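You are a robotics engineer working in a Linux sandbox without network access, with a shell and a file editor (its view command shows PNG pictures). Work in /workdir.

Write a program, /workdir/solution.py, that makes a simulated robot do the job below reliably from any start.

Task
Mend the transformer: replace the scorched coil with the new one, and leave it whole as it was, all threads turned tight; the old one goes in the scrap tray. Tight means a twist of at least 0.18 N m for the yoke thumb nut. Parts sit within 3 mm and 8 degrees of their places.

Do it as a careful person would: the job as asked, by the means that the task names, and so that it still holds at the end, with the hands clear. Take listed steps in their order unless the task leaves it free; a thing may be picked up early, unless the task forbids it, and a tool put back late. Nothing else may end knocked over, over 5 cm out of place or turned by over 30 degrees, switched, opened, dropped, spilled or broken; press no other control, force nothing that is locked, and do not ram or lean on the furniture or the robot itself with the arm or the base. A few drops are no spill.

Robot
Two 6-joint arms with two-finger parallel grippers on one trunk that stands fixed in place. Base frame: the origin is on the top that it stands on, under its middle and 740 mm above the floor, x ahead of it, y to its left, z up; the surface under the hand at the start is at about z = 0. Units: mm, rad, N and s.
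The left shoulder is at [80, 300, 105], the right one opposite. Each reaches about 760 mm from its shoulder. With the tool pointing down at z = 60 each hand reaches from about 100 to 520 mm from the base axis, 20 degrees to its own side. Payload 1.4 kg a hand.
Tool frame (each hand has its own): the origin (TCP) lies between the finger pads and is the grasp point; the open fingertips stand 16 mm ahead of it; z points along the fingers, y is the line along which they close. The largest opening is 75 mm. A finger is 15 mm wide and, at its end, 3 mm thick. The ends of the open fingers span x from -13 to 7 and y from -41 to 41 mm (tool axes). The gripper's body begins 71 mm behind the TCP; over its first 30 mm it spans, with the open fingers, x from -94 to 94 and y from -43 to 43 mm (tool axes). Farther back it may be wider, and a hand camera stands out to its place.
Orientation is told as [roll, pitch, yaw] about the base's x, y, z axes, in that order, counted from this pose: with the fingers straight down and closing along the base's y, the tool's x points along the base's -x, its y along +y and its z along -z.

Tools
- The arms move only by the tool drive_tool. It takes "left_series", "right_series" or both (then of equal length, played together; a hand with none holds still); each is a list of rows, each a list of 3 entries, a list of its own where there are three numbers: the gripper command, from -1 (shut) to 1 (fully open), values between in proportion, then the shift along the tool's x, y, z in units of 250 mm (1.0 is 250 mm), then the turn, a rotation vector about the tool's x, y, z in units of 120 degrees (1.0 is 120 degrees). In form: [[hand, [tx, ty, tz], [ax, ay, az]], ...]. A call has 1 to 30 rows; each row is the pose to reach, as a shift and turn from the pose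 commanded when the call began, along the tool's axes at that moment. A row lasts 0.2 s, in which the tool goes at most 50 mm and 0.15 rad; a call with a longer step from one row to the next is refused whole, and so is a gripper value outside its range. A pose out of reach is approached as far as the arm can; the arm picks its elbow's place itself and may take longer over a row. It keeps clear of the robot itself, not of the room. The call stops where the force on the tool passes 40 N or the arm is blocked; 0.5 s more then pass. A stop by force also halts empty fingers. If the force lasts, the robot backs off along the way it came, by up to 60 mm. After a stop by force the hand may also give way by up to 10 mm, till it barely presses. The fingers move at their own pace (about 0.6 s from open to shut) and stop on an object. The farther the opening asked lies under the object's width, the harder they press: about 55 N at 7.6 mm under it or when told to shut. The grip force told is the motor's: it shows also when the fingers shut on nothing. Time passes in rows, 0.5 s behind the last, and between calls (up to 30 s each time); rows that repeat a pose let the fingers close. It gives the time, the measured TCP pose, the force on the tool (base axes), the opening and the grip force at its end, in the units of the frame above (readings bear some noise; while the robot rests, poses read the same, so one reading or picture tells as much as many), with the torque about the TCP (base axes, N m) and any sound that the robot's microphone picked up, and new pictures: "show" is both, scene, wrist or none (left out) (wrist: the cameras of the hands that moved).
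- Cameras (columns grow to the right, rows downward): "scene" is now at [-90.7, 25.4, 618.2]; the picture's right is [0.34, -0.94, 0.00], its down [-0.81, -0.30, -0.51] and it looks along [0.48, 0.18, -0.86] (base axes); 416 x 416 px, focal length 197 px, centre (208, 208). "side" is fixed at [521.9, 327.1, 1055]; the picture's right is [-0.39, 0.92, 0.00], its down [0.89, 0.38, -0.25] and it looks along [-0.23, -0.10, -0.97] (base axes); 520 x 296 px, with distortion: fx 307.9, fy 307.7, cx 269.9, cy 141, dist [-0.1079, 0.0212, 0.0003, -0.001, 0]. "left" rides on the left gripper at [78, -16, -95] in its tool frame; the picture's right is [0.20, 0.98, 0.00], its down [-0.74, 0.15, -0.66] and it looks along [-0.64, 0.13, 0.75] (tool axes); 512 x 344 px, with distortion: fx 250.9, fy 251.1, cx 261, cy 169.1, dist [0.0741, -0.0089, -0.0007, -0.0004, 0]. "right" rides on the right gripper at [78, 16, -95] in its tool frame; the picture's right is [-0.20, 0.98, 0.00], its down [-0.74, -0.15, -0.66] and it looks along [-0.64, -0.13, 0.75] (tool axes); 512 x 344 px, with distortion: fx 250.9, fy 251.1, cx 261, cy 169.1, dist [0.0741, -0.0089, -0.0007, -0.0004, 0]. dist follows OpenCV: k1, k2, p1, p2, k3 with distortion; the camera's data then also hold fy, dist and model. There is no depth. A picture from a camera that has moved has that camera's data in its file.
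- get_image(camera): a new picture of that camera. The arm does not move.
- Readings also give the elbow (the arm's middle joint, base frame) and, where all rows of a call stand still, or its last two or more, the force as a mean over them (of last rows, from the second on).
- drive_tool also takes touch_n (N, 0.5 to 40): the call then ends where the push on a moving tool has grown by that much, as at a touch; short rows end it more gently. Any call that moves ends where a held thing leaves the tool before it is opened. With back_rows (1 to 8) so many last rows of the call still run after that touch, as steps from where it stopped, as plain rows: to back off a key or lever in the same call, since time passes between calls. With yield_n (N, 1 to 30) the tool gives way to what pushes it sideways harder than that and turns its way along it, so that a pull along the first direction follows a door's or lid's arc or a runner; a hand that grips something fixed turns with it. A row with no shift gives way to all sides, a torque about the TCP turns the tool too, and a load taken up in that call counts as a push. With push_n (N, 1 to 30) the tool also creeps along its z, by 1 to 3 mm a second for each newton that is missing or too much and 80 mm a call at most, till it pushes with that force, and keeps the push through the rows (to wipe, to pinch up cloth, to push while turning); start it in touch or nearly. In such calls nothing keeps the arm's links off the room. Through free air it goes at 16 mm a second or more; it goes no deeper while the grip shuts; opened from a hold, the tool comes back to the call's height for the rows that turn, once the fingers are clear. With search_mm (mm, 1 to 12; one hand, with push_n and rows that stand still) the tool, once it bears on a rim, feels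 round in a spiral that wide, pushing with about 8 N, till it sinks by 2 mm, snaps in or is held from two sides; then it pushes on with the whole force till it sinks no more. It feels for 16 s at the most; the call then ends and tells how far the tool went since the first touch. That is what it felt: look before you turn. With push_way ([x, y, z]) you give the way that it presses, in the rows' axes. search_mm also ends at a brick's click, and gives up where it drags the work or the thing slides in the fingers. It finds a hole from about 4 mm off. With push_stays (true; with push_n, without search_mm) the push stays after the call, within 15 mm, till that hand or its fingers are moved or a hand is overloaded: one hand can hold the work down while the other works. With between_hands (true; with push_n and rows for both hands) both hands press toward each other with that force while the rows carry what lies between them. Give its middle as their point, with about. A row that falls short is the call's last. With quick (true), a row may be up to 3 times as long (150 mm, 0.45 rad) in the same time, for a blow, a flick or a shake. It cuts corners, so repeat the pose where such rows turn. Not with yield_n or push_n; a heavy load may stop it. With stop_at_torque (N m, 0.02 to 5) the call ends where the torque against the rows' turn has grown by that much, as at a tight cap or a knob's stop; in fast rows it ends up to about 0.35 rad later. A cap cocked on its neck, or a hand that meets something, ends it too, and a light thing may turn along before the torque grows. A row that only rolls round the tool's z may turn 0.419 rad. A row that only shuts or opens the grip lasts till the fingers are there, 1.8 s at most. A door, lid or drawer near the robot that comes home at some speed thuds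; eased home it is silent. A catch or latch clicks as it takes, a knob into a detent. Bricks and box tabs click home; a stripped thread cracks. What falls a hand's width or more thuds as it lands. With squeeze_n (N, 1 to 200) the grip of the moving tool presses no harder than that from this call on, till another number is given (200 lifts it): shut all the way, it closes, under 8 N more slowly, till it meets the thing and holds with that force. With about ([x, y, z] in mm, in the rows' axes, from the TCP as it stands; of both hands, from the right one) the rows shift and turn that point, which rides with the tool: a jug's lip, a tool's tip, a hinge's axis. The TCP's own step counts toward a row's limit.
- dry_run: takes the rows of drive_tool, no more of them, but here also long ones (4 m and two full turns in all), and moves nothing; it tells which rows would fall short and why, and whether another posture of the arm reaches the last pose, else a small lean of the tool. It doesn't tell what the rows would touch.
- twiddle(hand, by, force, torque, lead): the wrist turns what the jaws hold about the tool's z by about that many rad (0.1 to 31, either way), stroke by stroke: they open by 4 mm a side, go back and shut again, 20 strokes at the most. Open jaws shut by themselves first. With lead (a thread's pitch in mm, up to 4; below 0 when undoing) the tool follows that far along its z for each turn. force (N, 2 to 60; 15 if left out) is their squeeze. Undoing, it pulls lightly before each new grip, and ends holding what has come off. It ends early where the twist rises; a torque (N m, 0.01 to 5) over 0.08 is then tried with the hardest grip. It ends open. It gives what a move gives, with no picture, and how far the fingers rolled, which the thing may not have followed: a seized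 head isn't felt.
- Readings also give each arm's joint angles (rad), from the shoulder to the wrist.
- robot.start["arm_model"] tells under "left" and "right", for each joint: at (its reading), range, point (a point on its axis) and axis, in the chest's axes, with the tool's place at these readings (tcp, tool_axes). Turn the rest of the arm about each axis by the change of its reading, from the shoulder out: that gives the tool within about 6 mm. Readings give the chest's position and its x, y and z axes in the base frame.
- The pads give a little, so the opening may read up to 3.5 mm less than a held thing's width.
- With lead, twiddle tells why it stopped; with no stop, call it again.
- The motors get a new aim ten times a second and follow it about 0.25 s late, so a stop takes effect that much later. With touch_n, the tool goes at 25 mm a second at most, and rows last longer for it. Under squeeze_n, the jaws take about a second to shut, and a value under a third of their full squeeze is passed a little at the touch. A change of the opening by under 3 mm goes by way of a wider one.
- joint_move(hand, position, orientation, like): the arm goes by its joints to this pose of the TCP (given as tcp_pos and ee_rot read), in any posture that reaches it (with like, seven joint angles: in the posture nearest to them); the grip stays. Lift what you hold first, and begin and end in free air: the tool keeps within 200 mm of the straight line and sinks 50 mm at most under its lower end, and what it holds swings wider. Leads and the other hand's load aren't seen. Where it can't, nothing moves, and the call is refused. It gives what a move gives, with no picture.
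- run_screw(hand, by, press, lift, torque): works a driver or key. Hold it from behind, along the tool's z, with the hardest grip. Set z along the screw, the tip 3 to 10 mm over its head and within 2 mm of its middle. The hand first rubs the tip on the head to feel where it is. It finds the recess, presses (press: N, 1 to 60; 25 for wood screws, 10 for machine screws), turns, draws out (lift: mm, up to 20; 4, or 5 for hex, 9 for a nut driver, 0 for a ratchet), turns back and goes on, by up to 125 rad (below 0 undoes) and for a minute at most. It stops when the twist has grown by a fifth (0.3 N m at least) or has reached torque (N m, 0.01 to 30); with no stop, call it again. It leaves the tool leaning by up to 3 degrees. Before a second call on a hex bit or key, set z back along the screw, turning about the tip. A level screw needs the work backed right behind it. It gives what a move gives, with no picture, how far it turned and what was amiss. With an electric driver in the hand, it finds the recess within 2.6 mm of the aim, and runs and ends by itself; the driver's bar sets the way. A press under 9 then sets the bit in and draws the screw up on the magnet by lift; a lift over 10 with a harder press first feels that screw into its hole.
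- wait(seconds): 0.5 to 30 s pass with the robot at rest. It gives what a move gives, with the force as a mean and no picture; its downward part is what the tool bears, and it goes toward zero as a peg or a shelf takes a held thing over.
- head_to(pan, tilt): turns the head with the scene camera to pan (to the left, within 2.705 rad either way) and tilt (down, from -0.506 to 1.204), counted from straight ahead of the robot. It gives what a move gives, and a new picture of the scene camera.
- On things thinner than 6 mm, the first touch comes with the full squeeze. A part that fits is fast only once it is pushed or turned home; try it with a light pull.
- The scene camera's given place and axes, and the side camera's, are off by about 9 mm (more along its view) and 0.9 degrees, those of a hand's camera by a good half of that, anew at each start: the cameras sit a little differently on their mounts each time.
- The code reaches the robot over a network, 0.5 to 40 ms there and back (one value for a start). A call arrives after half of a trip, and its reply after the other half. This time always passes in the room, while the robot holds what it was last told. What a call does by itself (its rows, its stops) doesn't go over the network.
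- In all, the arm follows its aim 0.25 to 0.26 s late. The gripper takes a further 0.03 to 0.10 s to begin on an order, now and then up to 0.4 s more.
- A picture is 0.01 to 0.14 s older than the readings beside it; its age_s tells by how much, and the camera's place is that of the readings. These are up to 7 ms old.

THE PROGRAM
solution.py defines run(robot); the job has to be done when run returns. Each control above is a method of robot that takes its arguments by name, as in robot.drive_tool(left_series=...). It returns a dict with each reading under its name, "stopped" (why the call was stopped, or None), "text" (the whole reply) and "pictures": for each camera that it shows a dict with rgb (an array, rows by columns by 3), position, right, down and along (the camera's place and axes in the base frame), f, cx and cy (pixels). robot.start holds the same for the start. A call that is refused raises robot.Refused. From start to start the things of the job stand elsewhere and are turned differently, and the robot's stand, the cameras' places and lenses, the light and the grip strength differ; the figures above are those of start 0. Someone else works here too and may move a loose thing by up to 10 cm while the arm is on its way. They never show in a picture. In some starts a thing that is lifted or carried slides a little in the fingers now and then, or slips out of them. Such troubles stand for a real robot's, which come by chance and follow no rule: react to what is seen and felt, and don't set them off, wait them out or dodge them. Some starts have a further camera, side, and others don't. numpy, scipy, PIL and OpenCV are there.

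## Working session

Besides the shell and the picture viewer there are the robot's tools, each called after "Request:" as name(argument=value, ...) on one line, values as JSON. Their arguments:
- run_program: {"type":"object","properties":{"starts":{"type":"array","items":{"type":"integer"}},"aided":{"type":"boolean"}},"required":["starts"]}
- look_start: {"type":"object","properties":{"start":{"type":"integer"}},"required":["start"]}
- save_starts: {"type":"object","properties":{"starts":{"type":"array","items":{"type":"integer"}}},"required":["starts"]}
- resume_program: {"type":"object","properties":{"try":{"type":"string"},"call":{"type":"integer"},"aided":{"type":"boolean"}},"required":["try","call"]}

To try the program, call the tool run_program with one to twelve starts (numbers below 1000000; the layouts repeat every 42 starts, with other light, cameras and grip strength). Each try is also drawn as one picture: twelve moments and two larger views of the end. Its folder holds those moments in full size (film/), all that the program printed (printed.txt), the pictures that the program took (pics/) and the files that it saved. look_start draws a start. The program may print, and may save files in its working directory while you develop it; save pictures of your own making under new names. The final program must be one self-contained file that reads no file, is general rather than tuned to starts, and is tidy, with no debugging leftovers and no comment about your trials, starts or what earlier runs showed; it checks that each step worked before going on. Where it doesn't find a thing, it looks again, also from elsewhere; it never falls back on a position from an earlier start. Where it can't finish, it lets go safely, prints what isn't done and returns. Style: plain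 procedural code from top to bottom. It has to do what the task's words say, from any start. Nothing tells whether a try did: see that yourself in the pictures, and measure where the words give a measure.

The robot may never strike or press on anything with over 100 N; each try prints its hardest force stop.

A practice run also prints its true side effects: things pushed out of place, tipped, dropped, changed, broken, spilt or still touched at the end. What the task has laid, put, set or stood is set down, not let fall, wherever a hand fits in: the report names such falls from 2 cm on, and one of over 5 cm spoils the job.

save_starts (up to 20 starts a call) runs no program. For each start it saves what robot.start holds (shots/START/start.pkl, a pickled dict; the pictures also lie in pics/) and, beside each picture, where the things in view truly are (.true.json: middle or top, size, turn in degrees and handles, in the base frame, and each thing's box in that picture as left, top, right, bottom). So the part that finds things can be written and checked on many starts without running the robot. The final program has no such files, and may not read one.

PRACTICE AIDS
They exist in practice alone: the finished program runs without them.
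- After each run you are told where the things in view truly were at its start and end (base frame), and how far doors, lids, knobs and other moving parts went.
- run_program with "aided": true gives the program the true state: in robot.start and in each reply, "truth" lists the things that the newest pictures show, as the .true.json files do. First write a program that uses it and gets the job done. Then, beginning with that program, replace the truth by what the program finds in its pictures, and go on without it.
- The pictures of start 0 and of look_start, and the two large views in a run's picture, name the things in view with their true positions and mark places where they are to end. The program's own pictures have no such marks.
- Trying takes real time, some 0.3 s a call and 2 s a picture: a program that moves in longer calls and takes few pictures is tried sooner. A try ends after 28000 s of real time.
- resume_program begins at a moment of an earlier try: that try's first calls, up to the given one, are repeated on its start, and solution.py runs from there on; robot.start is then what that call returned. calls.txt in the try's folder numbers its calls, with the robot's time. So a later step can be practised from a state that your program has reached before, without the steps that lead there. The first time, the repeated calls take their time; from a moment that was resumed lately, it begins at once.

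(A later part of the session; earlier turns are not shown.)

```bash
cd /workdir && ls && wc -l src/*.py dev/wrap.py dev/x10.py && cat mk.sh lg.sh && cat dev/wrap.py dev/x10.py
```

```text
dev
lg.sh
mk.sh
old
pics
runs
shots
solution.py
src
start0
   77 src/a_geom.py
   65 src/b_shapes.py
  147 src/c_parts.py
  202 src/d_vision.py
  264 src/e_arm.py
  265 src/f_look.py
  129 src/g_plan.py
  344 src/h_work.py
   83 dev/wrap.py
   15 dev/x10.py
 1591 total
#!/bin/bash
cd /workdir; cat src/[a-h]_*.py dev/wrap.py "$@" > solution.py; python3 -c "import ast;ast.parse(open('solution.py').read())"
#!/bin/bash
d=$(ls -d /workdir/runs/*/ | tail -1); [ -n "$1" ] && d=$(ls -d /workdir/runs/$1*/ | tail -1)
sed "s/drive_tool \(left\|right\)//; s/'show': '[a-z]*',\? \?//; s/{} //; s/ \[\]$//" $d/log.txt | cut -c1-${W:-260}


# ---- dev only
import pickle, time, traceback
np.set_printoptions(precision=2, suppress=True, linewidth=220)
LOGF = open('log.txt', 'w'); LOG = []; NCALL = [0]; LAST = [None]; START = [None]
def log(*a): print(*a, file=LOGF, flush=True)
class Spy:
    def __init__(s, robot): s.r = robot; s.start = robot.start; s.Refused = robot.Refused; LAST[0] = START[0] = robot.start
    def __getattr__(s, name):
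        def call(**kw):
            try: r = getattr(s.r, name)(**kw)
            except s.Refused as e:
                log('REFUSED', name, e); raise
            NCALL[0] += 1; LAST[0] = r
            h = kw.get('hand') or kw.get('camera') or ('left' if 'left_series' in kw else 'right')
            if h not in ('left', 'right'): h = 'left'
            opts = {k: v for k, v in kw.items() if not k.endswith('series')}
            n = len(kw.get(h + '_series', []))
            extra = [l for l in r['text'].split('\n') if l and not l.startswith(('left_', 'right_', 'chest', 'head', 'clock', 'left joints', 'right joints', 'stops so'))]
            if name != 'get_image':
                log('#%d' % NCALL[0], name, h, n, opts, 't', r.get('clock'), 'p', r.get(h + '_tcp_pos'), r.get(h + '_ee_rot'), 'F', r.get(h + '_contact_force'), 'T', r.get(h + '_torque'), 'gap', r.get(h + '_finger_gap'), r.get(h + '_grasp_force'), extra)
            else: log('#%d' % NCALL[0], 'image', kw['camera'], 't', r.get('clock'))
            LOG.append(dict(n=NCALL[0], name=name, kw=kw, r=r))
            return r
        return call
def truth(name, r=None):
    return [t for t in (r or LAST[0]).get('truth', []) if t['name'] == name and 'centre' in t]
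def true_flat(name, r=None, k=0):
    t = truth(name, r)[k]
    return flat(*t['centre'][:2], t['foot_top_z'][0], np.radians(t['yaw']))
def show(m): return '(%.1f %.1f %.1f | yaw %.1f lean %.1f)' % (*m[:3, 3], np.degrees(yaw_of(m)), np.degrees(lean_of(m)))
def six(v): return '[%.1f %.1f %.1f | %.1f %.1f %.1f]' % (*v[:3], *np.degrees(v[3:]))
def overlay(view, items, name, k=2):
    im = cv2.resize((255 * (view['rgb'][:, :, ::-1] / 255.) ** 0.7).astype(np.uint8), None, fx=k, fy=k, interpolation=cv2.INTER_CUBIC)
    back = inv(view['camera'])
    for (body, place), col in zip(items, [(0, 255, 255), (255, 0, 255), (255, 255, 0), (0, 255, 0)]):
        others = view.get('fingers', []) + [(b, back @ p) for b, p in items if b is not body]
        uv = (project(view, carry(back @ place, outline(view, body, back @ place, others)[0])) + .5) * k - .5
        for u in uv: cv2.circle(im, (int(round(u[0] * 4)), int(round(u[1] * 4))), 3, col, -1, cv2.LINE_AA, 2)
    cv2.imwrite('o_%03d_%s.jpg' % (NCALL[0], name), im)
def draw_map(arm, things, marks=()):
    im = np.hstack([cv2.resize(np.uint8(255 - 255 * arm['crowding'][k][::-1, ::-1]), None, fx=3, fy=3, interpolation=cv2.INTER_NEAREST) for k in (0, 3, 7)])
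    cv2.imwrite('map_%s_%03d.png' % (arm['name'], NCALL[0]), im)
def strip(o):
    if isinstance(o, dict): return {k: (None if k in ('robot', 'solids') else strip(v)) for k, v in o.items()}
    if isinstance(o, (list, tuple)): return type(o)(strip(v) for v in o)
    return o
def checkpoint(*objs):
    pickle.dump(strip(objs), open('cp_%d.pkl' % NCALL[0], 'wb')); log('CHECKPOINT', NCALL[0])
def restore(robot, run, n):
    objs = pickle.load(open('/workdir/runs/%s/cp_%d.pkl' % (run, n), 'rb')); NCALL[0] = n
    def put(o):
        if isinstance(o, dict):
            if 'robot' in o: o['robot'] = robot
            for k, v in o.items():
                if k != 'robot': put(v)
        if isinstance(o, (list, tuple)):
            for v in o: put(v)
    put(objs); return objs
def run(robot):
    try: main(Spy(robot))
    except Exception: log(traceback.format_exc()); print(traceback.format_exc()[-900:])
    pickle.dump(LOG, open('log.pkl', 'wb'))
def save(things, arms, k):
    keep = [(a.pop('robot'), [v.pop('paint') for v in a['views']]) for a in arms]
    sol = {n: t.pop('solids') for n, t in things.items() if 'solids' in t}
    for a in arms:
        for v in a['views']: v['rgb'] = v['rgb'].astype(np.uint8)
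    pickle.dump((things, arms, k), open('cp_%d.pkl' % NCALL[0], 'wb')); log('CHECKPOINT', NCALL[0], 'next step', k)
    for a, (r, ps) in zip(arms, keep):
        a['robot'] = r
        for v, p in zip(a['views'], ps): v['paint'] = p; v['rgb'] = v['rgb'].astype(np.float32)
    for n in sol: things[n]['solids'] = sol[n]
def resume(robot, run, n):
    things, arms, k = pickle.load(open('/workdir/runs/%s/cp_%d.pkl' % (run, n), 'rb')); NCALL[0] = n
    fresh = make_things()
    for name, t in things.items(): t.update({key: v for key, v in fresh[name].items() if key not in ('place', 'rise', 'missing')})
    for a in arms:
        a['robot'] = robot
        for v in a['views']:
            w = make_view(dict(rgb=v['rgb'], position=(0, 0, 0), right=(1, 0, 0), down=(0, 1, 0), along=(0, 0, 1), f=1, cx=0, cy=0)); v['paint'], v['rgb'] = w['paint'], w['rgb']
    return things, arms, k
def main(robot):
    t0 = time.time()
    things = make_things(); arms = [make_arm(robot, n) for n in ('left', 'right')]
    go(things, arms, 0)
def go(things, arms, first):
    t0 = time.time()
    for k, (step, *what) in list(enumerate(STEPS))[first:]:
        try: persist(things, arms, step, *what)
        except Setback as e:
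            log('GAVE UP', e); print('gave up at', what); break
        if step is survey: draw_map(arms[0], things)
        save(things, arms, k + 1)
        log('real', round(time.time() - t0))
    else:
        withdraw(arms[0]); overlay(look(arms[0]), [], 'end')
```

```bash
cd /workdir && cat src/a_*.py src/b_*.py src/c_*.py
```

```text
from functools import lru_cache

import cv2
import numpy as np
from numpy.linalg import inv, norm
from scipy.linalg import block_diag
from scipy.spatial import ConvexHull
from scipy.spatial.transform import Rotation

UP = np.array([0.0, 0.0, 1.0])
DOWN_AXES = np.diag([-1.0, 1.0, -1.0])
RANDOM = np.random.default_rng(0)


class Setback(Exception):
    """A step didn't work."""


# ---------------------------------------------------------------- poses (4 x 4 matrices, mm)

def pose(place=(0, 0, 0), axes=np.eye(3)):
    m = np.eye(4)
    m[:3, :3], m[:3, 3] = axes, place
    return m


def turn(vector):
    return cv2.Rodrigues(np.array(vector, float))[0]


def turn_of(axes):
    return Rotation.from_matrix(axes).as_rotvec()


def twist(six):
    return pose(six[:3], turn(six[3:]))


def twist_of(m):
    return np.r_[m[:3, 3], turn_of(m[:3, :3])]


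def adjoint(m):
    """Changes twists from the axes of the pose `m` to the axes in which `m` is given."""
    return np.block([[m[:3, :3], np.cross(m[:3, 3], m[:3, :3].T).T], [np.zeros((3, 3)), m[:3, :3]]])


def flat(x, y, z=0.0, yaw=0.0):
    return pose((x, y, z), turn(UP * yaw))


def yaw_of(m):
    return np.arctan2(m[1, 0] - m[0, 1], m[0, 0] + m[1, 1])


def lean_of(m):
    return np.arccos(np.clip(m[2, 2], -1, 1))


def carry(m, points):
    return points @ m[:3, :3].T + m[:3, 3]


def lifted(place, height):
    return pose(UP * height) @ place


def apart(one, other):
    return norm(one[:2, 3] - other[:2, 3])


def heading(angle):
    return np.array([np.cos(angle), np.sin(angle), 0.0])


def wrap(angle, period=2 * np.pi):
    return (angle + period / 2) % period - period / 2


# ---------------------------------------------------------------- shapes, built from convex solids

BENCH, PLATE, BRASS, RED, BLUE, BROWN, COPPER, IRON, STEEL, FINGER, HOLE, OTHER = range(12)


def solid(corners, paint, step=2.5):
    """A convex solid: its face planes, and points along its edges with the two faces that meet there."""
    corners = np.array(corners, float)
    hull = ConvexHull(corners)
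    edges = []
    for i, beside in enumerate(hull.neighbors):
        for k, j in enumerate(beside):
            one, other = hull.equations[i, :3], hull.equations[j, :3]
            a, b = corners[np.delete(hull.simplices[i], k)]
            if i < j and one @ other < 0.9999 and norm(b - a) > 0.3:
                count = max(1, round(norm(b - a) / step))
                edges += [np.r_[a + (b - a) * (n + 0.5) / count, (b - a) / norm(b - a), one, other]
                          for n in range(count)]
    return np.unique(hull.equations.round(5), axis=0), np.array(edges), paint


def box(x, y, half_x, half_y, low, high, paint, step=2.5):
    return solid([(x + i * half_x, y + j * half_y, z) for i in (-1, 1) for j in (-1, 1) for z in (low, high)],
                 paint, step)


def drum(x, y, rings, paint, sides):
    """A round solid, given by the radius and height of its rings."""
    return solid([heading(2 * np.pi * k / sides) * radius / np.cos(np.pi / sides) ** (2 / 3) + (x, y, z)
                  for k in range(sides) for radius, z in rings], paint, 2.0)


def disc(x, y, radius, z, paint=HOLE):
    return drum(x, y, [(radius, z), (radius, z + 0.1)], paint, 12)


def moved(solids, m):
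    axes = m[:3, :3]
    return [(np.c_[planes[:, :3] @ axes.T, planes[:, 3] - planes[:, :3] @ axes.T @ m[:3, 3]],
             np.c_[carry(m, edges[:, :3]), edges[:, 3:] @ np.kron(np.eye(3), axes.T)], paint)
            for planes, edges, paint in solids]


def shape(solids):
    edges = np.vstack([s[1] for s in solids])
    return {"planes": np.vstack([s[0] for s in solids]),
            "first": np.cumsum([0] + [len(s[0]) for s in solids[:-1]]),
            "edges": edges, "size": edges[:, :3].max(0),
            "owner": np.concatenate([np.full(len(s[1]), i) for i, s in enumerate(solids)]),
            "paints": np.array([s[2] for s in solids])}


def lowest(body, place):
    return carry(place, body["edges"][:, :3])[:, 2].min()


def clearance(bodies, points):
    """About how far each point is from the nearest of these shapes, given with their places."""
    least = np.full(len(points), np.inf)
    for body, place in bodies:
        heights = body["planes"][:, :3] @ carry(inv(place), points).T + body["planes"][:, 3:]
        least = np.minimum(least, np.maximum.reduceat(heights, body["first"]).min(0))
    return least
# Each paint's brightness, redness and blueness relative to the bench: middle and spread.
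PAINT_TONES = [((-0.05, 0.0, 0.0), (0.25, 0.035, 0.03)),
               ((-0.56, 0.14, 0.19), (0.27, 0.05, 0.06)),
               ((-0.45, 0.36, -0.6), (0.4, 0.1, 0.17)),
               ((-0.8, 1.15, 0.04), (0.35, 0.25, 0.1)),
               ((-0.65, -0.28, 0.72), (0.35, 0.2, 0.17)),
               ((-1.22, 0.31, 0.04), (0.35, 0.07, 0.06)),
               ((-0.85, 0.7, -0.4), (0.35, 0.17, 0.2)),
               ((-1.0, 0.13, 0.06), (0.3, 0.08, 0.05)),
               ((-0.12, 0.19, 0.09), (0.35, 0.045, 0.04)),
               ((-1.17, 0.13, 0.04), (0.25, 0.055, 0.04)),
               ((-1.85, 0.3, -0.1), (0.5, 0.2, 0.35)),
               ((-0.5, 0.3, 0.1), (0.9, 0.6, 0.6))]

# The transformer's own axes: x along its plate toward the scorched coil, z up from the bench.
STUD_X, STUD_TOP, LEG_X, LEG_TOP, COIL_SEAT, STRAP_TOP = 88.0, 114.0, 39.0, 79.0, 33.0, 103.0
PLATE_TOP, COIL_HEIGHT, NUT_HEIGHT, YOKE_HEIGHT, TRAY_FLOOR = 8.3, 44.0, 16.0, 24.0, 4.0
PITCH, THREAD = 1.0, 6.0  # a nut's rise in one turn, and the rise at which it leaves the thread

# A finger from its tip back: z, its near and far x, its inner and outer y beyond half the opening.
FINGER_RINGS = [(13.8, 6.7, -3.8, -0.15, 2.45), (4, 7.4, -12.8, -0.2, 3.8), (-13.3, 7.3, -27.4, 0.4, 6.9),
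                (-32, 8, -44, 1.5, 13.9), (-50.5, 8, -52, 1.5, 23.5), (-62, 8, -52, 2.5, 24.5)]


def coil_solids(paint):
    top = COIL_HEIGHT
    winding = [(i * a, j * b, z) for a, b in ((23, 17), (17, 23)) for i in (-1, 1) for j in (-1, 1)
               for z in (2, top - 2)]
    return [box(0, 0, 25, 25, 0, 2, paint), box(0, 0, 25, 25, top - 2, top, paint), solid(winding, OTHER, 30),
            box(0, 0, 15.5, 15.5, top, top + 0.1, HOLE), box(0, 0, 15.5, 15.5, -0.1, 0, HOLE)]


def nut_solids():
    head = [(12.3, 4.5), (13, 5.2), (13, NUT_HEIGHT - 0.7), (12.3, NUT_HEIGHT)]
    return [drum(0, 0, head, BRASS, 24), drum(0, 0, [(7, 0), (7, 4.5)], BRASS, 12),
            disc(0, 0, 3.3, NUT_HEIGHT), disc(0, 0, 3.3, -0.1)]


def yoke_solids():
    top = YOKE_HEIGHT
    return [box(0, 0, 100, 11.9, top - 0.4, top, STEEL), box(0, 0, 100, 11.9, top - 4, top - 0.4, OTHER, 30),
            box(0, 0, 53.2, 14, 0, top - 4, IRON), disc(-30, 0, 1.4, top), disc(30, 0, 1.4, top)]


def tray_solids():
    return ([box(0, 0, 75, 60, 0, TRAY_FLOOR, RED)] + [box(x, 0, 2.5, 60, 0, 40, RED) for x in (-72.5, 72.5)]
            + [box(0, y, 75, 2.5, 0, 40, RED) for y in (-57.5, 57.5)])


def core_solids():
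    solids = [box(0, 0, 109.3, 54.8, 0, PLATE_TOP, PLATE, 3.5), box(0, 0, 58, 25, PLATE_TOP, COIL_SEAT, OTHER, 30)]
    for side, paint in ((-1, RED), (1, BLUE)):
        solids += [disc(side * LEG_X, -40, 7, PLATE_TOP, paint),
                   drum(side * STUD_X, 0, [(3, PLATE_TOP), (3, STUD_TOP)], OTHER, 8),
                   box(side * LEG_X, 0, 13.8, 13.8, COIL_SEAT, LEG_TOP, IRON)]
    return solids + moved(coil_solids(RED), pose((-LEG_X, 0, COIL_SEAT)))


@lru_cache
def fingers(gap, grow=0.0):
    """The gripper in its tool frame; grown, it serves as a mask."""
    solids = []
    for side in (-1, 1):
        rings = [[(x, side * (gap / 2 + y), z + grow) for x in (near + grow, far - grow)
                  for y in (inner - grow, outer + grow)] for z, near, far, inner, outer in FINGER_RINGS]
        solids += [solid(rings[k] + rings[k + 1], OTHER if grow or k > 2 else FINGER, 1.5) for k in range(5)]
    return shape(solids + [box(-13, gap / 2 - 8, 17 + grow, 33 + grow, -75, -61 + grow, OTHER, 30),
                           box(-13, 0, 14, 50, -90, -68 + grow, OTHER, 30)])


# paints, mark, spot: the colours by which a thing is spotted, their middle and their rough radius; turns: in how
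# many positions it looks the same; rests: the rolls about its x at which it may lie after a fall; width, grip: what
# the fingers span, and the height of the grasp point; middle: the height about which it is gripped when it lies
# askew; seat: its place on the transformer; entry: how far above that it meets the leg or the studs.
COIL = {"mark": (0, 0, 38), "spot": 18, "turns": 4, "rests": (0, np.pi / 2), "width": 50, "grip": 36, "middle": 22,
        "seat": pose((LEG_X, 0, COIL_SEAT)), "entry": LEG_TOP - COIL_SEAT}
NUT = {"solids": nut_solids(), "paints": [BRASS], "mark": (0, 0, 13), "spot": 9, "turns": 12,
       "rests": (0, 0.7, np.pi / 2, np.pi), "width": 26, "grip": 20, "middle": 10,
       "thread": THREAD, "entry": STUD_TOP - STRAP_TOP - THREAD}
THINGS = {"transformer": {"solids": core_solids(), "paints": [RED], "mark": (-LEG_X, 0, 60), "spot": 18, "turns": 1},
          "tray": {"solids": tray_solids(), "paints": [RED], "mark": (0, 0, 20), "spot": 40, "turns": 2},
          "first nut": {**NUT, "seat": pose((STUD_X, 0, STRAP_TOP))},
          "second nut": {**NUT, "seat": pose((-STUD_X, 0, STRAP_TOP))},
          "yoke": {"solids": yoke_solids(), "paints": [STEEL, IRON], "mark": (0, 0, 20), "spot": 35, "turns": 2,
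                   "rests": (0, np.pi / 2, np.pi), "width": 28, "grip": 21, "middle": 12,
                   "seat": pose((0, 0, LEG_TOP)), "entry": STUD_TOP - STRAP_TOP + 4},
          "old coil": {**COIL, "solids": coil_solids(BROWN), "paints": [BROWN]},
          "new coil": {**COIL, "solids": coil_solids(BLUE), "paints": [BLUE]}}


def make_things():
    """The things of the job. A part has a "place" of its own, or a "rise" and a "play" on the transformer."""
    things = {name: {**thing, "name": name, "body": shape(thing["solids"]), "place": None, "missing": False,
                     "fallen": False, "rise": None, "play": np.eye(4)} for name, thing in THINGS.items()}
    for name in ("first nut", "second nut", "yoke", "old coil"):
        things[name]["rise"] = 0.0
    return things


def mounted(thing):
    return thing["rise"] is not None


def on_core(part):
    return part["seat"] @ lifted(part["play"], part["rise"])


def body_of(things, thing, without=None):
    """A thing's shape; the transformer's includes the parts that are on it."""
    if thing["name"] != "transformer":
        return thing["body"]
    solids = thing["solids"] + [one for part in things.values() if mounted(part) and part is not without
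                                for one in moved(part["solids"], on_core(part))]
    return shape([one for one in solids if one[2] != HOLE])


def place_of(things, thing):
    return things["transformer"]["place"] @ on_core(thing) if mounted(thing) else thing["place"]


def surroundings(things, without=None):
    """The shapes and places of the things that are known to stand on the bench."""
    return [(body_of(things, thing, without), thing["place"]) for thing in things.values()
            if thing["place"] is not None and not thing["missing"] and thing is not without]


def rolled(part, roll):
    """Turns a part about the line along its x through its middle."""
    return pose(UP * part["middle"], turn((roll, 0, 0))) @ pose(-UP * part["middle"])


def lying(part, roll):
    """A part's pose when it lies on the bench at this roll, its middle over the origin."""
    return lifted(rolled(part, roll), -lowest(part["body"], rolled(part, roll)))


def turnings(place, count):
    return [place @ flat(0, 0, 0, 2 * np.pi * k / count) for k in range(count)]


def settled(thing, place):
    """A seen pose, levelled unless the thing lies askew; then the one that looks the same and has its x most level."""
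    if thing["turns"] == 4 and lean_of(place) > np.pi / 2:
        place = place @ rolled(thing, np.pi)
    if not thing["fallen"] or lean_of(place) < 0.08:
        return flat(*place[:3, 3], yaw_of(place))
    return min(turnings(place, 180 if "thread" in thing else thing["turns"]), key=lambda turned: abs(turned[2, 0]))
```

```bash
cd /workdir && cat src/d_*.py src/e_*.py
```

```text
# ---------------------------------------------------------------- pictures

def project(view, points):
    """Pixels of points given in the camera's axes."""
    depth = np.maximum(points[..., 2], 1.0)
    x, y = points[..., 0] / depth, points[..., 1] / depth
    k1, k2, p1, p2, k3 = view["dist"]
    r = np.minimum(x * x + y * y, 2.5)
    gain = 1 + r * (k1 + r * (k2 + r * k3))
    return np.stack([view["cx"] + view["f"] * (x * gain + 2 * p1 * x * y + p2 * (r + 2 * x * x)),
                     view["cy"] + view["fy"] * (y * gain + 2 * p2 * x * y + p1 * (r + 2 * y * y))], -1)


def sight(view, pixel):
    """The line of sight through a pixel, in the camera's axes."""
    lens = np.array([[view["f"], 0, view["cx"]], [0, view["fy"], view["cy"]], [0, 0, 1]])
    return np.r_[cv2.undistortPoints(np.array([[pixel]], float), lens, view["dist"])[0, 0], 1]


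def within(view, pixels, rim=0):
    height, width = view["rgb"].shape[:2]
    return np.all((pixels >= rim) & (pixels <= np.array([width, height]) - 1 - rim), axis=-1)


def read(image, pixels):
    pixels = pixels.astype(np.float32)
    return cv2.remap(image, pixels[..., 0], pixels[..., 1], cv2.INTER_LINEAR, borderMode=cv2.BORDER_REPLICATE)


def tones(rgb):
    """Each pixel's brightness, redness and blueness, as logarithms relative to the green bench."""
    log = np.log(cv2.GaussianBlur(rgb, (0, 0), 0.7) + 8)
    tone = np.stack([log.mean(2), log[..., 0] - log[..., 1], log[..., 2] - log[..., 1]], -1)
    bench = np.array([4.85, -0.29, -0.15])
    for spread in (2.0, 1.3, 1.0):
        near = np.all(np.abs(tone - bench) < np.array([0.4, 0.08, 0.06]) * spread, -1) & (tone[..., 1] < -0.14)
        if near.sum() > 1500:
            bench = np.median(tone[near], 0)
    return (tone - bench).astype(np.float32)


def camera_pose(picture):
    axes = np.array([picture[k] for k in ("right", "down", "along")]).T
    return pose(picture["position"], Rotation.from_matrix(axes).as_matrix())


def make_view(picture):
    """A picture with its lens, its camera's pose and, for each paint, how well each pixel matches it."""
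    rgb = picture["rgb"].astype(np.float32)
    tone = tones(rgb)
    likely = np.empty((OTHER + 1,) + rgb.shape[:2], np.float32)
    for paint, (middle, spread) in enumerate(PAINT_TONES):
        off = (((tone - np.float32(middle)) / np.float32(spread)) ** 2).sum(-1)
        likely[paint] = (1 + off / 8) ** -5.5 / np.prod(spread)
    likely /= likely.sum(0)
    return {"rgb": rgb, "paint": likely, "camera": camera_pose(picture),
            "f": picture["f"], "fy": picture.get("fy", picture["f"]), "cx": picture["cx"], "cy": picture["cy"],
            "dist": np.array(picture.get("dist", np.zeros(5)), float)}


# ---------------------------------------------------------------- fitting a shape's outline to a picture

def cast(body, seen, rays):
    """How far along each ray (camera's axes) a shape at the pose `seen` is hit, and which of its solids."""
    normals = (body["planes"][:, :3] @ seen[:3, :3].T).astype(np.float32)
    height = (body["planes"][:, 3] - normals @ seen[:3, 3]).astype(np.float32)
    slope = normals @ rays.T.astype(np.float32)
    slope[np.abs(slope) < 1e-6] = 1e-6
    reach = -height[:, None] / slope
    enter = np.maximum.reduceat(np.where(slope < 0, reach, 0), body["first"])
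    leave = np.minimum.reduceat(np.where(slope > 0, reach, np.inf), body["first"])
    enter[enter >= leave] = np.inf
    return enter.min(0), enter.argmin(0)


def outline(view, body, seen, others, clear=2.0):
    """The shape's visible outline: points, a way outward from each, and the paints inside and outside."""
    points, along, one, other = (body["edges"][:, k:k + 3] for k in (0, 3, 6, 9))
    look = points - inv(seen)[:3, 3]
    ahead = carry(seen, points)
    keep = ((one * look).sum(1) * (other * look).sum(1) < 0) & (ahead[:, 2] > 20)
    keep &= within(view, project(view, ahead), 4) & (norm(ahead[:, :2], axis=1) < 1.5 * ahead[:, 2])
    points, ahead, owner = points[keep], ahead[keep], body["owner"][keep]
    outward = np.cross(along[keep], look[keep])
    outward *= (np.sign((outward * (one + other)[keep]).sum(1)) / norm(outward, axis=1))[:, None]
    outward *= ahead[:, 2:] / view["f"]
    rays = np.vstack([carry(seen, points + outward * k) for k in (-clear, -0.3, 0.3, clear)])
    depth, hit = cast(body, seen, rays)
    paint = np.where(np.isfinite(depth), body["paints"][hit], BENCH)
    for other_body, other_seen in others:
        other_depth, other_hit = cast(other_body, other_seen, rays)
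        nearer = other_depth < depth
        paint[nearer], depth[nearer], hit[nearer] = other_body["paints"][other_hit[nearer]], other_depth[nearer], -1
    paint, hit, depth = paint.reshape(4, -1), hit.reshape(4, -1), depth.reshape(4, -1)
    keep = (hit[1] == owner) & np.isfinite(depth[1]) & (depth[2] > 0.98)
    keep &= (paint[0] == paint[1]) & (paint[2] == paint[3]) & (paint[1] != paint[2])
    keep &= (paint[1] != OTHER) & (paint[2] != OTHER)
    return points[keep], outward[keep], paint[1][keep], paint[2][keep]


def contrast(maps, inner, outer, at_inner, at_outer):
    """From -1 to 1: how well the pixels on the two sides of outline points have the paints expected."""
    height, width = maps.shape[1:]

    def lead(pixels):
        x = np.clip(np.rint(pixels[..., 0]).astype(int), 0, width - 1)
        y = np.clip(np.rint(pixels[..., 1]).astype(int), 0, height - 1)
        return maps[inner, y, x] - maps[outer, y, x]
    return (lead(at_inner) - lead(at_outer)) / 2


def rough_fit(view, body, seen, others, spread, levels=(6.0, 4.0, 2.5, 1.5), tries=500):
    """Search poses round `seen`; the columns of `spread` are its likely errors (twists in the shape's axes)."""
    guess, middle, width = seen, np.zeros(spread.shape[1]), np.eye(spread.shape[1])
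    for blur in levels:
        maps = np.array([cv2.GaussianBlur(m, (0, 0), blur * 0.7) for m in view["paint"]])
        points, outward, inner, outer = outline(view, body, seen, others)
        if len(points) < 12:
            break
        pick = RANDOM.permutation(len(points))[:220]
        points, outward, inner, outer = points[pick], outward[pick], inner[pick], outer[pick]
        sides = np.vstack([points - outward * (1 + blur / 2), points + outward * (1 + blur / 2)])
        for _ in range(3):
            draws = middle + RANDOM.normal(size=(tries, len(middle))) @ width.T
            moves = draws @ spread.T
            turned = sides @ Rotation.from_rotvec(moves[:, 3:]).as_matrix().transpose(0, 2, 1)
            pixels = project(view, carry(guess, turned + moves[:, None, :3]))
            match = contrast(maps, inner, outer, pixels[:, :len(points)], pixels[:, len(points):]).mean(1)
            best = draws[np.argsort(0.002 * (draws ** 2).sum(1) - match)[:tries // 16]]
            middle = best.mean(0)
            width = np.linalg.cholesky(np.cov(best.T) * 1.4 + width @ width.T * 0.08)
        seen = guess @ twist(spread @ middle)
    return seen


def measure_edges(view, body, seen, others, reach):
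    """For each outline point: the offset of the picture's edge (px), its weight, and its change with a twist."""
    points, outward, inner, outer = outline(view, body, seen, others)
    if len(points) < 8:
        return points, np.zeros(0), np.zeros(0), np.zeros((0, 6))
    pixels = project(view, carry(seen, points))
    slope = np.stack([project(view, carry(seen, points + 0.01 * e)) - pixels for e in np.eye(3)], 1) / 0.01
    along = np.einsum("nk,nkp->np", np.cross(outward, points - inv(seen)[:3, 3]), slope)
    normal = along[:, ::-1] * (1, -1) / norm(along, axis=1)[:, None]
    normal *= np.sign((np.einsum("nk,nkp->np", outward, slope) * normal).sum(1))[:, None]
    steps = np.arange(-reach - 1.5, reach + 1.6, 0.5)
    line = pixels[:, None] + normal[:, None] * steps[None, :, None]
    beside = normal[:, None, ::-1] * (1, -1)
    colours = sum(read(view["rgb"], line + beside * k) for k in (-1, 0, 1)) / 3
    steep = norm(colours[:, 4:] - colours[:, :-4], axis=2)
    line, steps = line[:, 3:-3], steps[3:-3]
    before, here, after = steep[:, :-2], steep[:, 1:-1], steep[:, 2:]
    fits = contrast(view["paint"], inner[:, None], outer[:, None], line - 2.5 * normal[:, None],
                    line + 2.5 * normal[:, None])
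    merit = np.where((here >= before) & (here > after), here / (here + 25) * np.clip(fits + 0.15, 0, 0.8), 0)
    rows, best = np.arange(len(points)), (merit * np.exp(-(steps / reach) ** 2)).argmax(1)
    before, here, after = before[rows, best], here[rows, best], after[rows, best]
    offset = steps[best] + 0.25 * np.clip((before - after) / np.minimum(before - 2 * here + after, -1e-3), -1, 1)
    shift = np.einsum("nkp,np->nk", slope, normal)
    return points, offset, merit[rows, best] / 0.6, np.c_[shift, np.cross(points, shift)]


def fine_fit(view, body, seen, others, spread, guess=None, reaches=(5, 4, 3, 2, 2)):
    """Refine a pose on the picture's edges. Gives it, the share of the outline found, and its information."""
    guess = seen if guess is None else guess
    amount = np.linalg.pinv(spread) @ twist_of(inv(guess) @ seen)
    for reach in reaches:
        points, offset, merit, change = measure_edges(view, body, seen, others, reach)
        if not len(offset):
            return seen, 0.0, np.zeros((6, 6))
        step, slope = np.zeros(len(amount)), change @ spread
        for _ in range(4):
            miss = offset - slope @ step
            weight = 0.6 * merit / (1 + (miss / (0.3 * reach)) ** 2) ** 2
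            step = np.linalg.solve(slope.T * weight @ slope + np.eye(len(step)), slope.T * weight @ offset - amount)
        amount = amount + step
        seen = guess @ twist(spread @ amount)
    found = np.mean(np.minimum(merit * 3, 1) * (np.abs(miss) < 1.0))
    return seen, found, change.T * weight @ change


def match(view, body, seen, others):
    """From 0 to 1: how well the picture has the shape's paints where they would show, and the bench round them."""
    ahead = carry(seen, body["edges"][::5, :3])
    ways = ahead[:, :2] / np.maximum(ahead[:, 2:], 20)
    steps = np.linspace(-0.12, 1.12, 26)
    rays = np.stack(np.meshgrid(steps, steps), -1).reshape(-1, 2) * np.ptp(ways, axis=0) + ways.min(0)
    rays = np.c_[rays, np.ones(len(rays))]
    depth, hit = cast(body, seen, rays)
    paint, pixels = np.where(np.isfinite(depth), body["paints"][hit], BENCH), project(view, rays)
    shown = within(view, pixels) & (norm(rays, axis=1) < 1.8)
    for other_body, other_seen in others:
        shown &= cast(other_body, other_seen, rays)[0] >= depth
    if shown[paint != BENCH].sum() < 0.45 * (paint != BENCH).sum():
        return 0.0
    shown &= (paint != OTHER) & (paint != HOLE)
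    paint, (x, y) = paint[shown], np.rint(pixels[shown]).astype(int).T
    counts, likely = np.bincount(paint, minlength=1), np.bincount(paint, view["paint"][paint, y, x], minlength=1)
    weights = np.minimum(counts, 40) / max(1, np.minimum(counts, 40).sum())
    return np.exp(weights @ np.log(likely / np.maximum(counts, 1) + 0.03)) if len(paint) > 40 else 0.0


# ---------------------------------------------------------------- the arms

JOINTS = [0, 1, 3, 4, 5, 6]
TRAIL = np.array([4, 6, 8, 5, 3, 6]) / 1000  # how far friction makes each joint trail its command, rad
SAFE_HEIGHT = 138.0
WRIST = np.array([-44.0, 0.0, -135.0])
# The outermost points of the open hand, in tool axes: fingertips, fingers, their bases and the camera.
HAND = np.array([(x, side * y, z) for side in (-1, 1) for x, y, z in (
    (7, 42, 16), (-13, 42, 16), (-35, 52, -20), (8, 62, -50), (-45, 62, -50), (-92, 62, -50), (-92, 20, -60),
    (55, 20, -100), (100, 20, -100))], float)


def make_arm(robot, name):
    """An arm's model and state. "pose" is where the tool truly is, "aim" its command as the robot reckons."""
    start = robot.start
    model, chest = start["arm_model"][name], np.array(start["chest position"])
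    axes = np.array(model["axis"])[JOINTS]
    arm = {"robot": robot, "name": name, "range": np.array(model["range"])[JOINTS],
           "at": np.array(model["at"])[JOINTS], "points": np.array(model["point"])[JOINTS] + chest,
           "axes": axes / norm(axes, axis=1)[:, None],
           "tool": pose(model["tcp"] + chest, Rotation.from_matrix(np.array(model["tool_axes"]).T).as_matrix()),
           "offset": np.zeros(6), "sag": np.zeros(6), "grip": 1.0, "load": None, "views": [],
           "landmark": None, "anchor": None, "doubt": np.diag(np.square([0.01, 0.015, 0.015, 0.03, 0.03, 0.04])),
           "crowding": np.zeros(CELLS.shape[:3], np.float32)}
    take_reading(arm, start)
    arm["aim"] = arm["read"]
    arm["mount"] = inv(arm["read"]) @ camera_pose(start["pictures"][name])
    arm["base"] = arm["points"][0] * (1, 1, 0)
    return arm


def forward(arm, joints):
    """The tool's pose at these joint angles, and how it moves with each of them."""
    m, points, axes = np.eye(4), [], []
    for point, axis, angle in zip(arm["points"], arm["axes"], joints - arm["at"]):
        points.append(carry(m, point))
        axes.append(m[:3, :3] @ axis)
        spin = turn(axis * angle)
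        m = m @ pose(point - spin @ point, spin)
    m = m @ arm["tool"]
    return m, np.c_[np.cross(axes, m[:3, 3] - points), axes].T


def solve(arm, target, joints):
    """The joint angles near `joints` that come closest to this pose, and by how much they miss it."""
    for _ in range(20):
        m, slope = forward(arm, joints)
        miss = np.r_[target[:3, 3] - m[:3, 3], 200 * cv2.Rodrigues(target[:3, :3] @ m[:3, :3].T)[0][:, 0]]
        if norm(miss) < 0.02:
            break
        slope[3:] *= 200
        step = np.linalg.solve(slope.T @ slope + 10 * np.eye(6), slope.T @ miss)
        joints = joints + step * min(1, 0.5 / np.abs(step).max())
    return joints, norm(miss)


def azimuth(arm, place):
    way = place[:3, 3] - arm["base"]
    return np.arctan2(way[1], way[0])


def radius(arm, place):
    return norm(place[:2, 3] - arm["base"][:2])


def posture(arm, target):
    """The joint readings, elbow up, at which the tool truly has this pose, and their room to the joints' ends."""
    way = azimuth(arm, target)
    roll = wrap(yaw_of(target[:3, :3] @ DOWN_AXES) - way) * -np.sign(arm["axes"][5] @ arm["tool"][:3, 2])
    joints, miss = solve(arm, target, np.array([way * arm["axes"][0, 2], 0.3, 1.3, 1.3, 1.57, roll]))
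    joints = joints - arm["offset"]
    room = min(np.min(joints - arm["range"][:, 0]), np.min(arm["range"][:, 1] - joints), 2.6 - joints[2])
    return joints, room if miss < 0.1 else -1.0


def in_reach(arm, *targets):
    return all(posture(arm, target)[1] > 0.03 for target in targets)


def take_reading(arm, reply):
    name = arm["name"]
    axes = Rotation.from_euler("xyz", reply[name + "_ee_rot"]).as_matrix() @ DOWN_AXES
    arm["read"] = pose(reply[name + "_tcp_pos"], axes)
    arm["joints"] = solve(arm, arm["read"], np.array(reply[name + "_joint angles"])[JOINTS])[0]
    arm["pose"] = forward(arm, arm["joints"] + arm["offset"])[0]
    arm["force"], arm["torque"] = np.array(reply[name + "_contact_force"]), np.array(reply[name + "_torque"])
    arm["gap"], arm["stopped"] = reply[name + "_finger_gap"], reply.get("stopped")
    if "commanded pose is now" in reply["text"]:
        arm["aim"] = arm["read"]


def drive(arm, aims, gap=None, show="none", **options):
    """Play a row for each of these commanded poses."""
    if gap is not None:
        arm["grip"] = gap / 37.5 - 1
    steps = [twist_of(inv(arm["aim"]) @ aim) for aim in aims]
    rows = [[arm["grip"], (step[:3] / 250).tolist(), (step[3:] / (2 * np.pi / 3)).tolist()] for step in steps]
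    reply = arm["robot"].drive_tool(**{arm["name"] + "_series": rows}, show=show, **options)
    arm["aim"] = aims[-1]
    take_reading(arm, reply)
    if arm["load"] and arm["gap"] < arm["load"]["thing"]["width"] - 10:
        load, arm["load"] = arm["load"], None
        load["thing"].update(place=arm["pose"] @ load["in_hand"], missing=True, fallen=True)
        arm["sag"] = load["sag"]
        raise Setback(f"the {load['thing']['name']} slipped out of the fingers")
    return reply


def set_gap(arm, gap):
    drive(arm, [arm["aim"]], min(gap, 75))


def lead(arm, postures):
    """Commands for a run of joint readings, each joint led by as much as it is going to trail."""
    last, way, aims = arm["joints"], np.zeros(6), []
    for joints in postures:
        way = np.clip(way + (joints - last) / 0.003, -1, 1)
        command = np.clip(joints + arm["sag"] + TRAIL * way, arm["range"][:, 0] + 0.003, arm["range"][:, 1] - 0.003)
        aims.append(forward(arm, command)[0])
        last = joints
    return aims


def between(one, other, share):
    return one @ twist(twist_of(inv(one) @ other) * share)


def row_count(one, other, step, spin):
    way = twist_of(inv(one) @ other)
    return max(1, int(np.ceil(max(norm(way[:3]) / step, norm(way[3:]) / spin))))


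def follow(arm, postures, rest=1, free=True):
    """Run through these joint readings. In free air, learn from where the arm ends how much it sags."""
    aims, last = [], arm["aim"]
    for aim in lead(arm, postures):
        count = row_count(last, aim, 48, 0.145)
        aims += [between(last, aim, (k + 1) / count) for k in range(count)]
        last = aim
    aims += [last] * rest
    for first in range(0, len(aims), 30):
        drive(arm, aims[first:first + 30])
        if arm["stopped"]:
            raise Setback(f"the {arm['name']} arm was stopped: {arm['stopped']}")
    if free and norm(arm["force"]) > 15 and norm((forward(arm, postures[-1])[0] - arm["read"])[:3, 3]) > 10:
        raise Setback(f"the {arm['name']} arm has met something")
    if free:
        arm["sag"] = np.clip(arm["sag"] + 0.4 * np.clip(postures[-1] - arm["joints"], -0.03, 0.03), -0.05, 0.05)


def gripping(height, yaw, tilt=0.0):
    """The tool's pose on an upright thing, its pads upright too; `tilt` points the fingers forward."""
    return pose(UP * (height + 2 * tilt), turn(UP * yaw) @ DOWN_AXES @ turn((0, -tilt, 0)))


def leaned(arm, place, lean):
    """The same pose with the fingers leaning away from the arm's base."""
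    return pose(place[:3, 3], turn(heading(azimuth(arm, place) - np.pi / 2) * lean) @ place[:3, :3])


def eased(arm, place):
    """The same pose, leaned as little as it takes to bring it into reach."""
    for lean in np.arange(0, 0.9, 0.015):
        if posture(arm, leaned(arm, place, lean))[1] > 0.015:
            return leaned(arm, place, lean)
    return place


def move(arm, target, step=10.0, free=True):
    """Go straight to a true pose."""
    count = max(2, row_count(arm["pose"], target, step, 0.1))
    follow(arm, [posture(arm, eased(arm, between(arm["pose"], target, (k + 1) / count)))[0] for k in range(count)],
           free=free)


def touch_down(arm, target, press=5.0, farthest=20.0):
    """Lower the hand till something bears it, with about `press` N; `target` is where that is expected."""
    depth = press
    move(arm, lifted(target, -depth), 5, free=False)
    while arm["pose"][2, 3] - target[2, 3] + depth < press - 1 and depth < farthest:
        depth += 3
        move(arm, lifted(target, -depth), 5, free=False)


def relax(arm):
    """Command the pose that the arm has, so that it presses on nothing."""
    follow(arm, [arm["joints"]], rest=0, free=False)


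# ---------------------------------------------------------------- keeping clear of the room

CELL, LEVEL = 10.0, 30.0
CELLS = np.mgrid[0:300:LEVEL, -300:900:CELL, -900:900:CELL].transpose(1, 2, 3, 0)[..., [1, 2, 0]]


def update_map(arm, things):
    """How crowded the space is with unknown things, from 0 to 1. What the camera has seen the bench through is
    free, and so is all above it."""
    free = (norm(CELLS[..., :2] - arm["base"][:2], axis=-1) < 150) & (CELLS[..., 2] > 60)
    for view in arm["views"]:
        ahead = carry(inv(view["camera"]), CELLS)
        pixels = project(view, ahead)
        shown = within(view, pixels) & (norm(ahead[..., :2], axis=-1) < 1.5 * ahead[..., 2])
        bench = cv2.erode(cv2.blur(view["paint"][BENCH], (3, 3)), np.ones((3, 3))) > 0.6
        free[shown] |= bench[tuple(np.rint(pixels[shown]).astype(int).T[::-1])]
    free = np.logical_or.accumulate(free)
    for body, place in surroundings(things):
        over = np.all(np.abs(carry(inv(place), CELLS[0])[..., :2]) < body["size"][:2] + 8, axis=-1)
        free[:, over] = True
    arm["crowding"] = np.array([0.7 * cv2.GaussianBlur(level, (0, 0), 1.5) + 0.3 * cv2.GaussianBlur(level, (0, 0), 4.5)
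                                for level in np.float32(~free)])


def crowding(arm, points):
    cells = ((points - CELLS[0, 0, 0] + (CELL / 2, CELL / 2, -10)) / (CELL, CELL, LEVEL)).astype(int)[:, [2, 0, 1]]
    return arm["crowding"][tuple(np.clip(cells, 0, np.array(CELLS.shape[:3]) - 1).T)].sum()


def hand_points(arm, hand):
    """The outermost points of the hand and of the wrist's housing, with the tool at this pose."""
    wrist = pose(carry(hand, WRIST))
    outward = heading(azimuth(arm, wrist))
    return np.vstack([carry(hand, HAND), wrist[:3, 3] + outward * 60, wrist[:3, 3] + outward * 95])


def underside(arm, hand):
    """The height of the lowest point of the hand and its load."""
    load, low = arm["load"], carry(hand, HAND)[:, 2].min()
    return min(low, lowest(load["thing"]["body"], hand @ load["in_hand"])) if load else low


def aloft(arm, place, farthest=np.inf):
    """A pose above `place` that is clear of the things on the bench, leaned and drawn in as far as that takes."""
    for lean in np.arange(0, 0.9, 0.05):
        drawn_in = max(0, radius(arm, place) - farthest, 400 * (lean - 0.4))
        above = leaned(arm, pose(-heading(azimuth(arm, place)) * drawn_in) @ place, lean)
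        above = lifted(above, max(0, SAFE_HEIGHT - underside(arm, above)))
        if in_reach(arm, above):
            break
    return above


def route(arm, stations):
    """Joint readings that lead through these poses."""
    postures, joints, place = [], arm["joints"], arm["pose"]
    for station in stations:
        goal = posture(arm, station)[0]
        count = max(row_count(place, station, 35, 0.13), int(np.abs(goal - joints).max() / 0.13) + 1)
        postures += [joints + (goal - joints) * (k + 1) / count for k in range(count)]
        joints, place = goal, station
    return postures


def travel(arm, target):
    """Go up, round the arm's base as far drawn in as the room asks, and down to a true pose."""
    def cost(postures):
        hands = [forward(arm, joints + arm["offset"])[0] for joints in postures]
        return 0.02 * len(hands) + np.sum([crowding(arm, hand_points(arm, hand)) ** 2 for hand in hands])

    up, down = [aloft(arm, arm["pose"])], [aloft(arm, target), target]
    detours = [[]] + [[aloft(arm, arm["pose"], farthest), aloft(arm, target, farthest)] for farthest in (300, 220, 140)]
    follow(arm, min((route(arm, up + detour + down) for detour in detours), key=cost), rest=2)
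```

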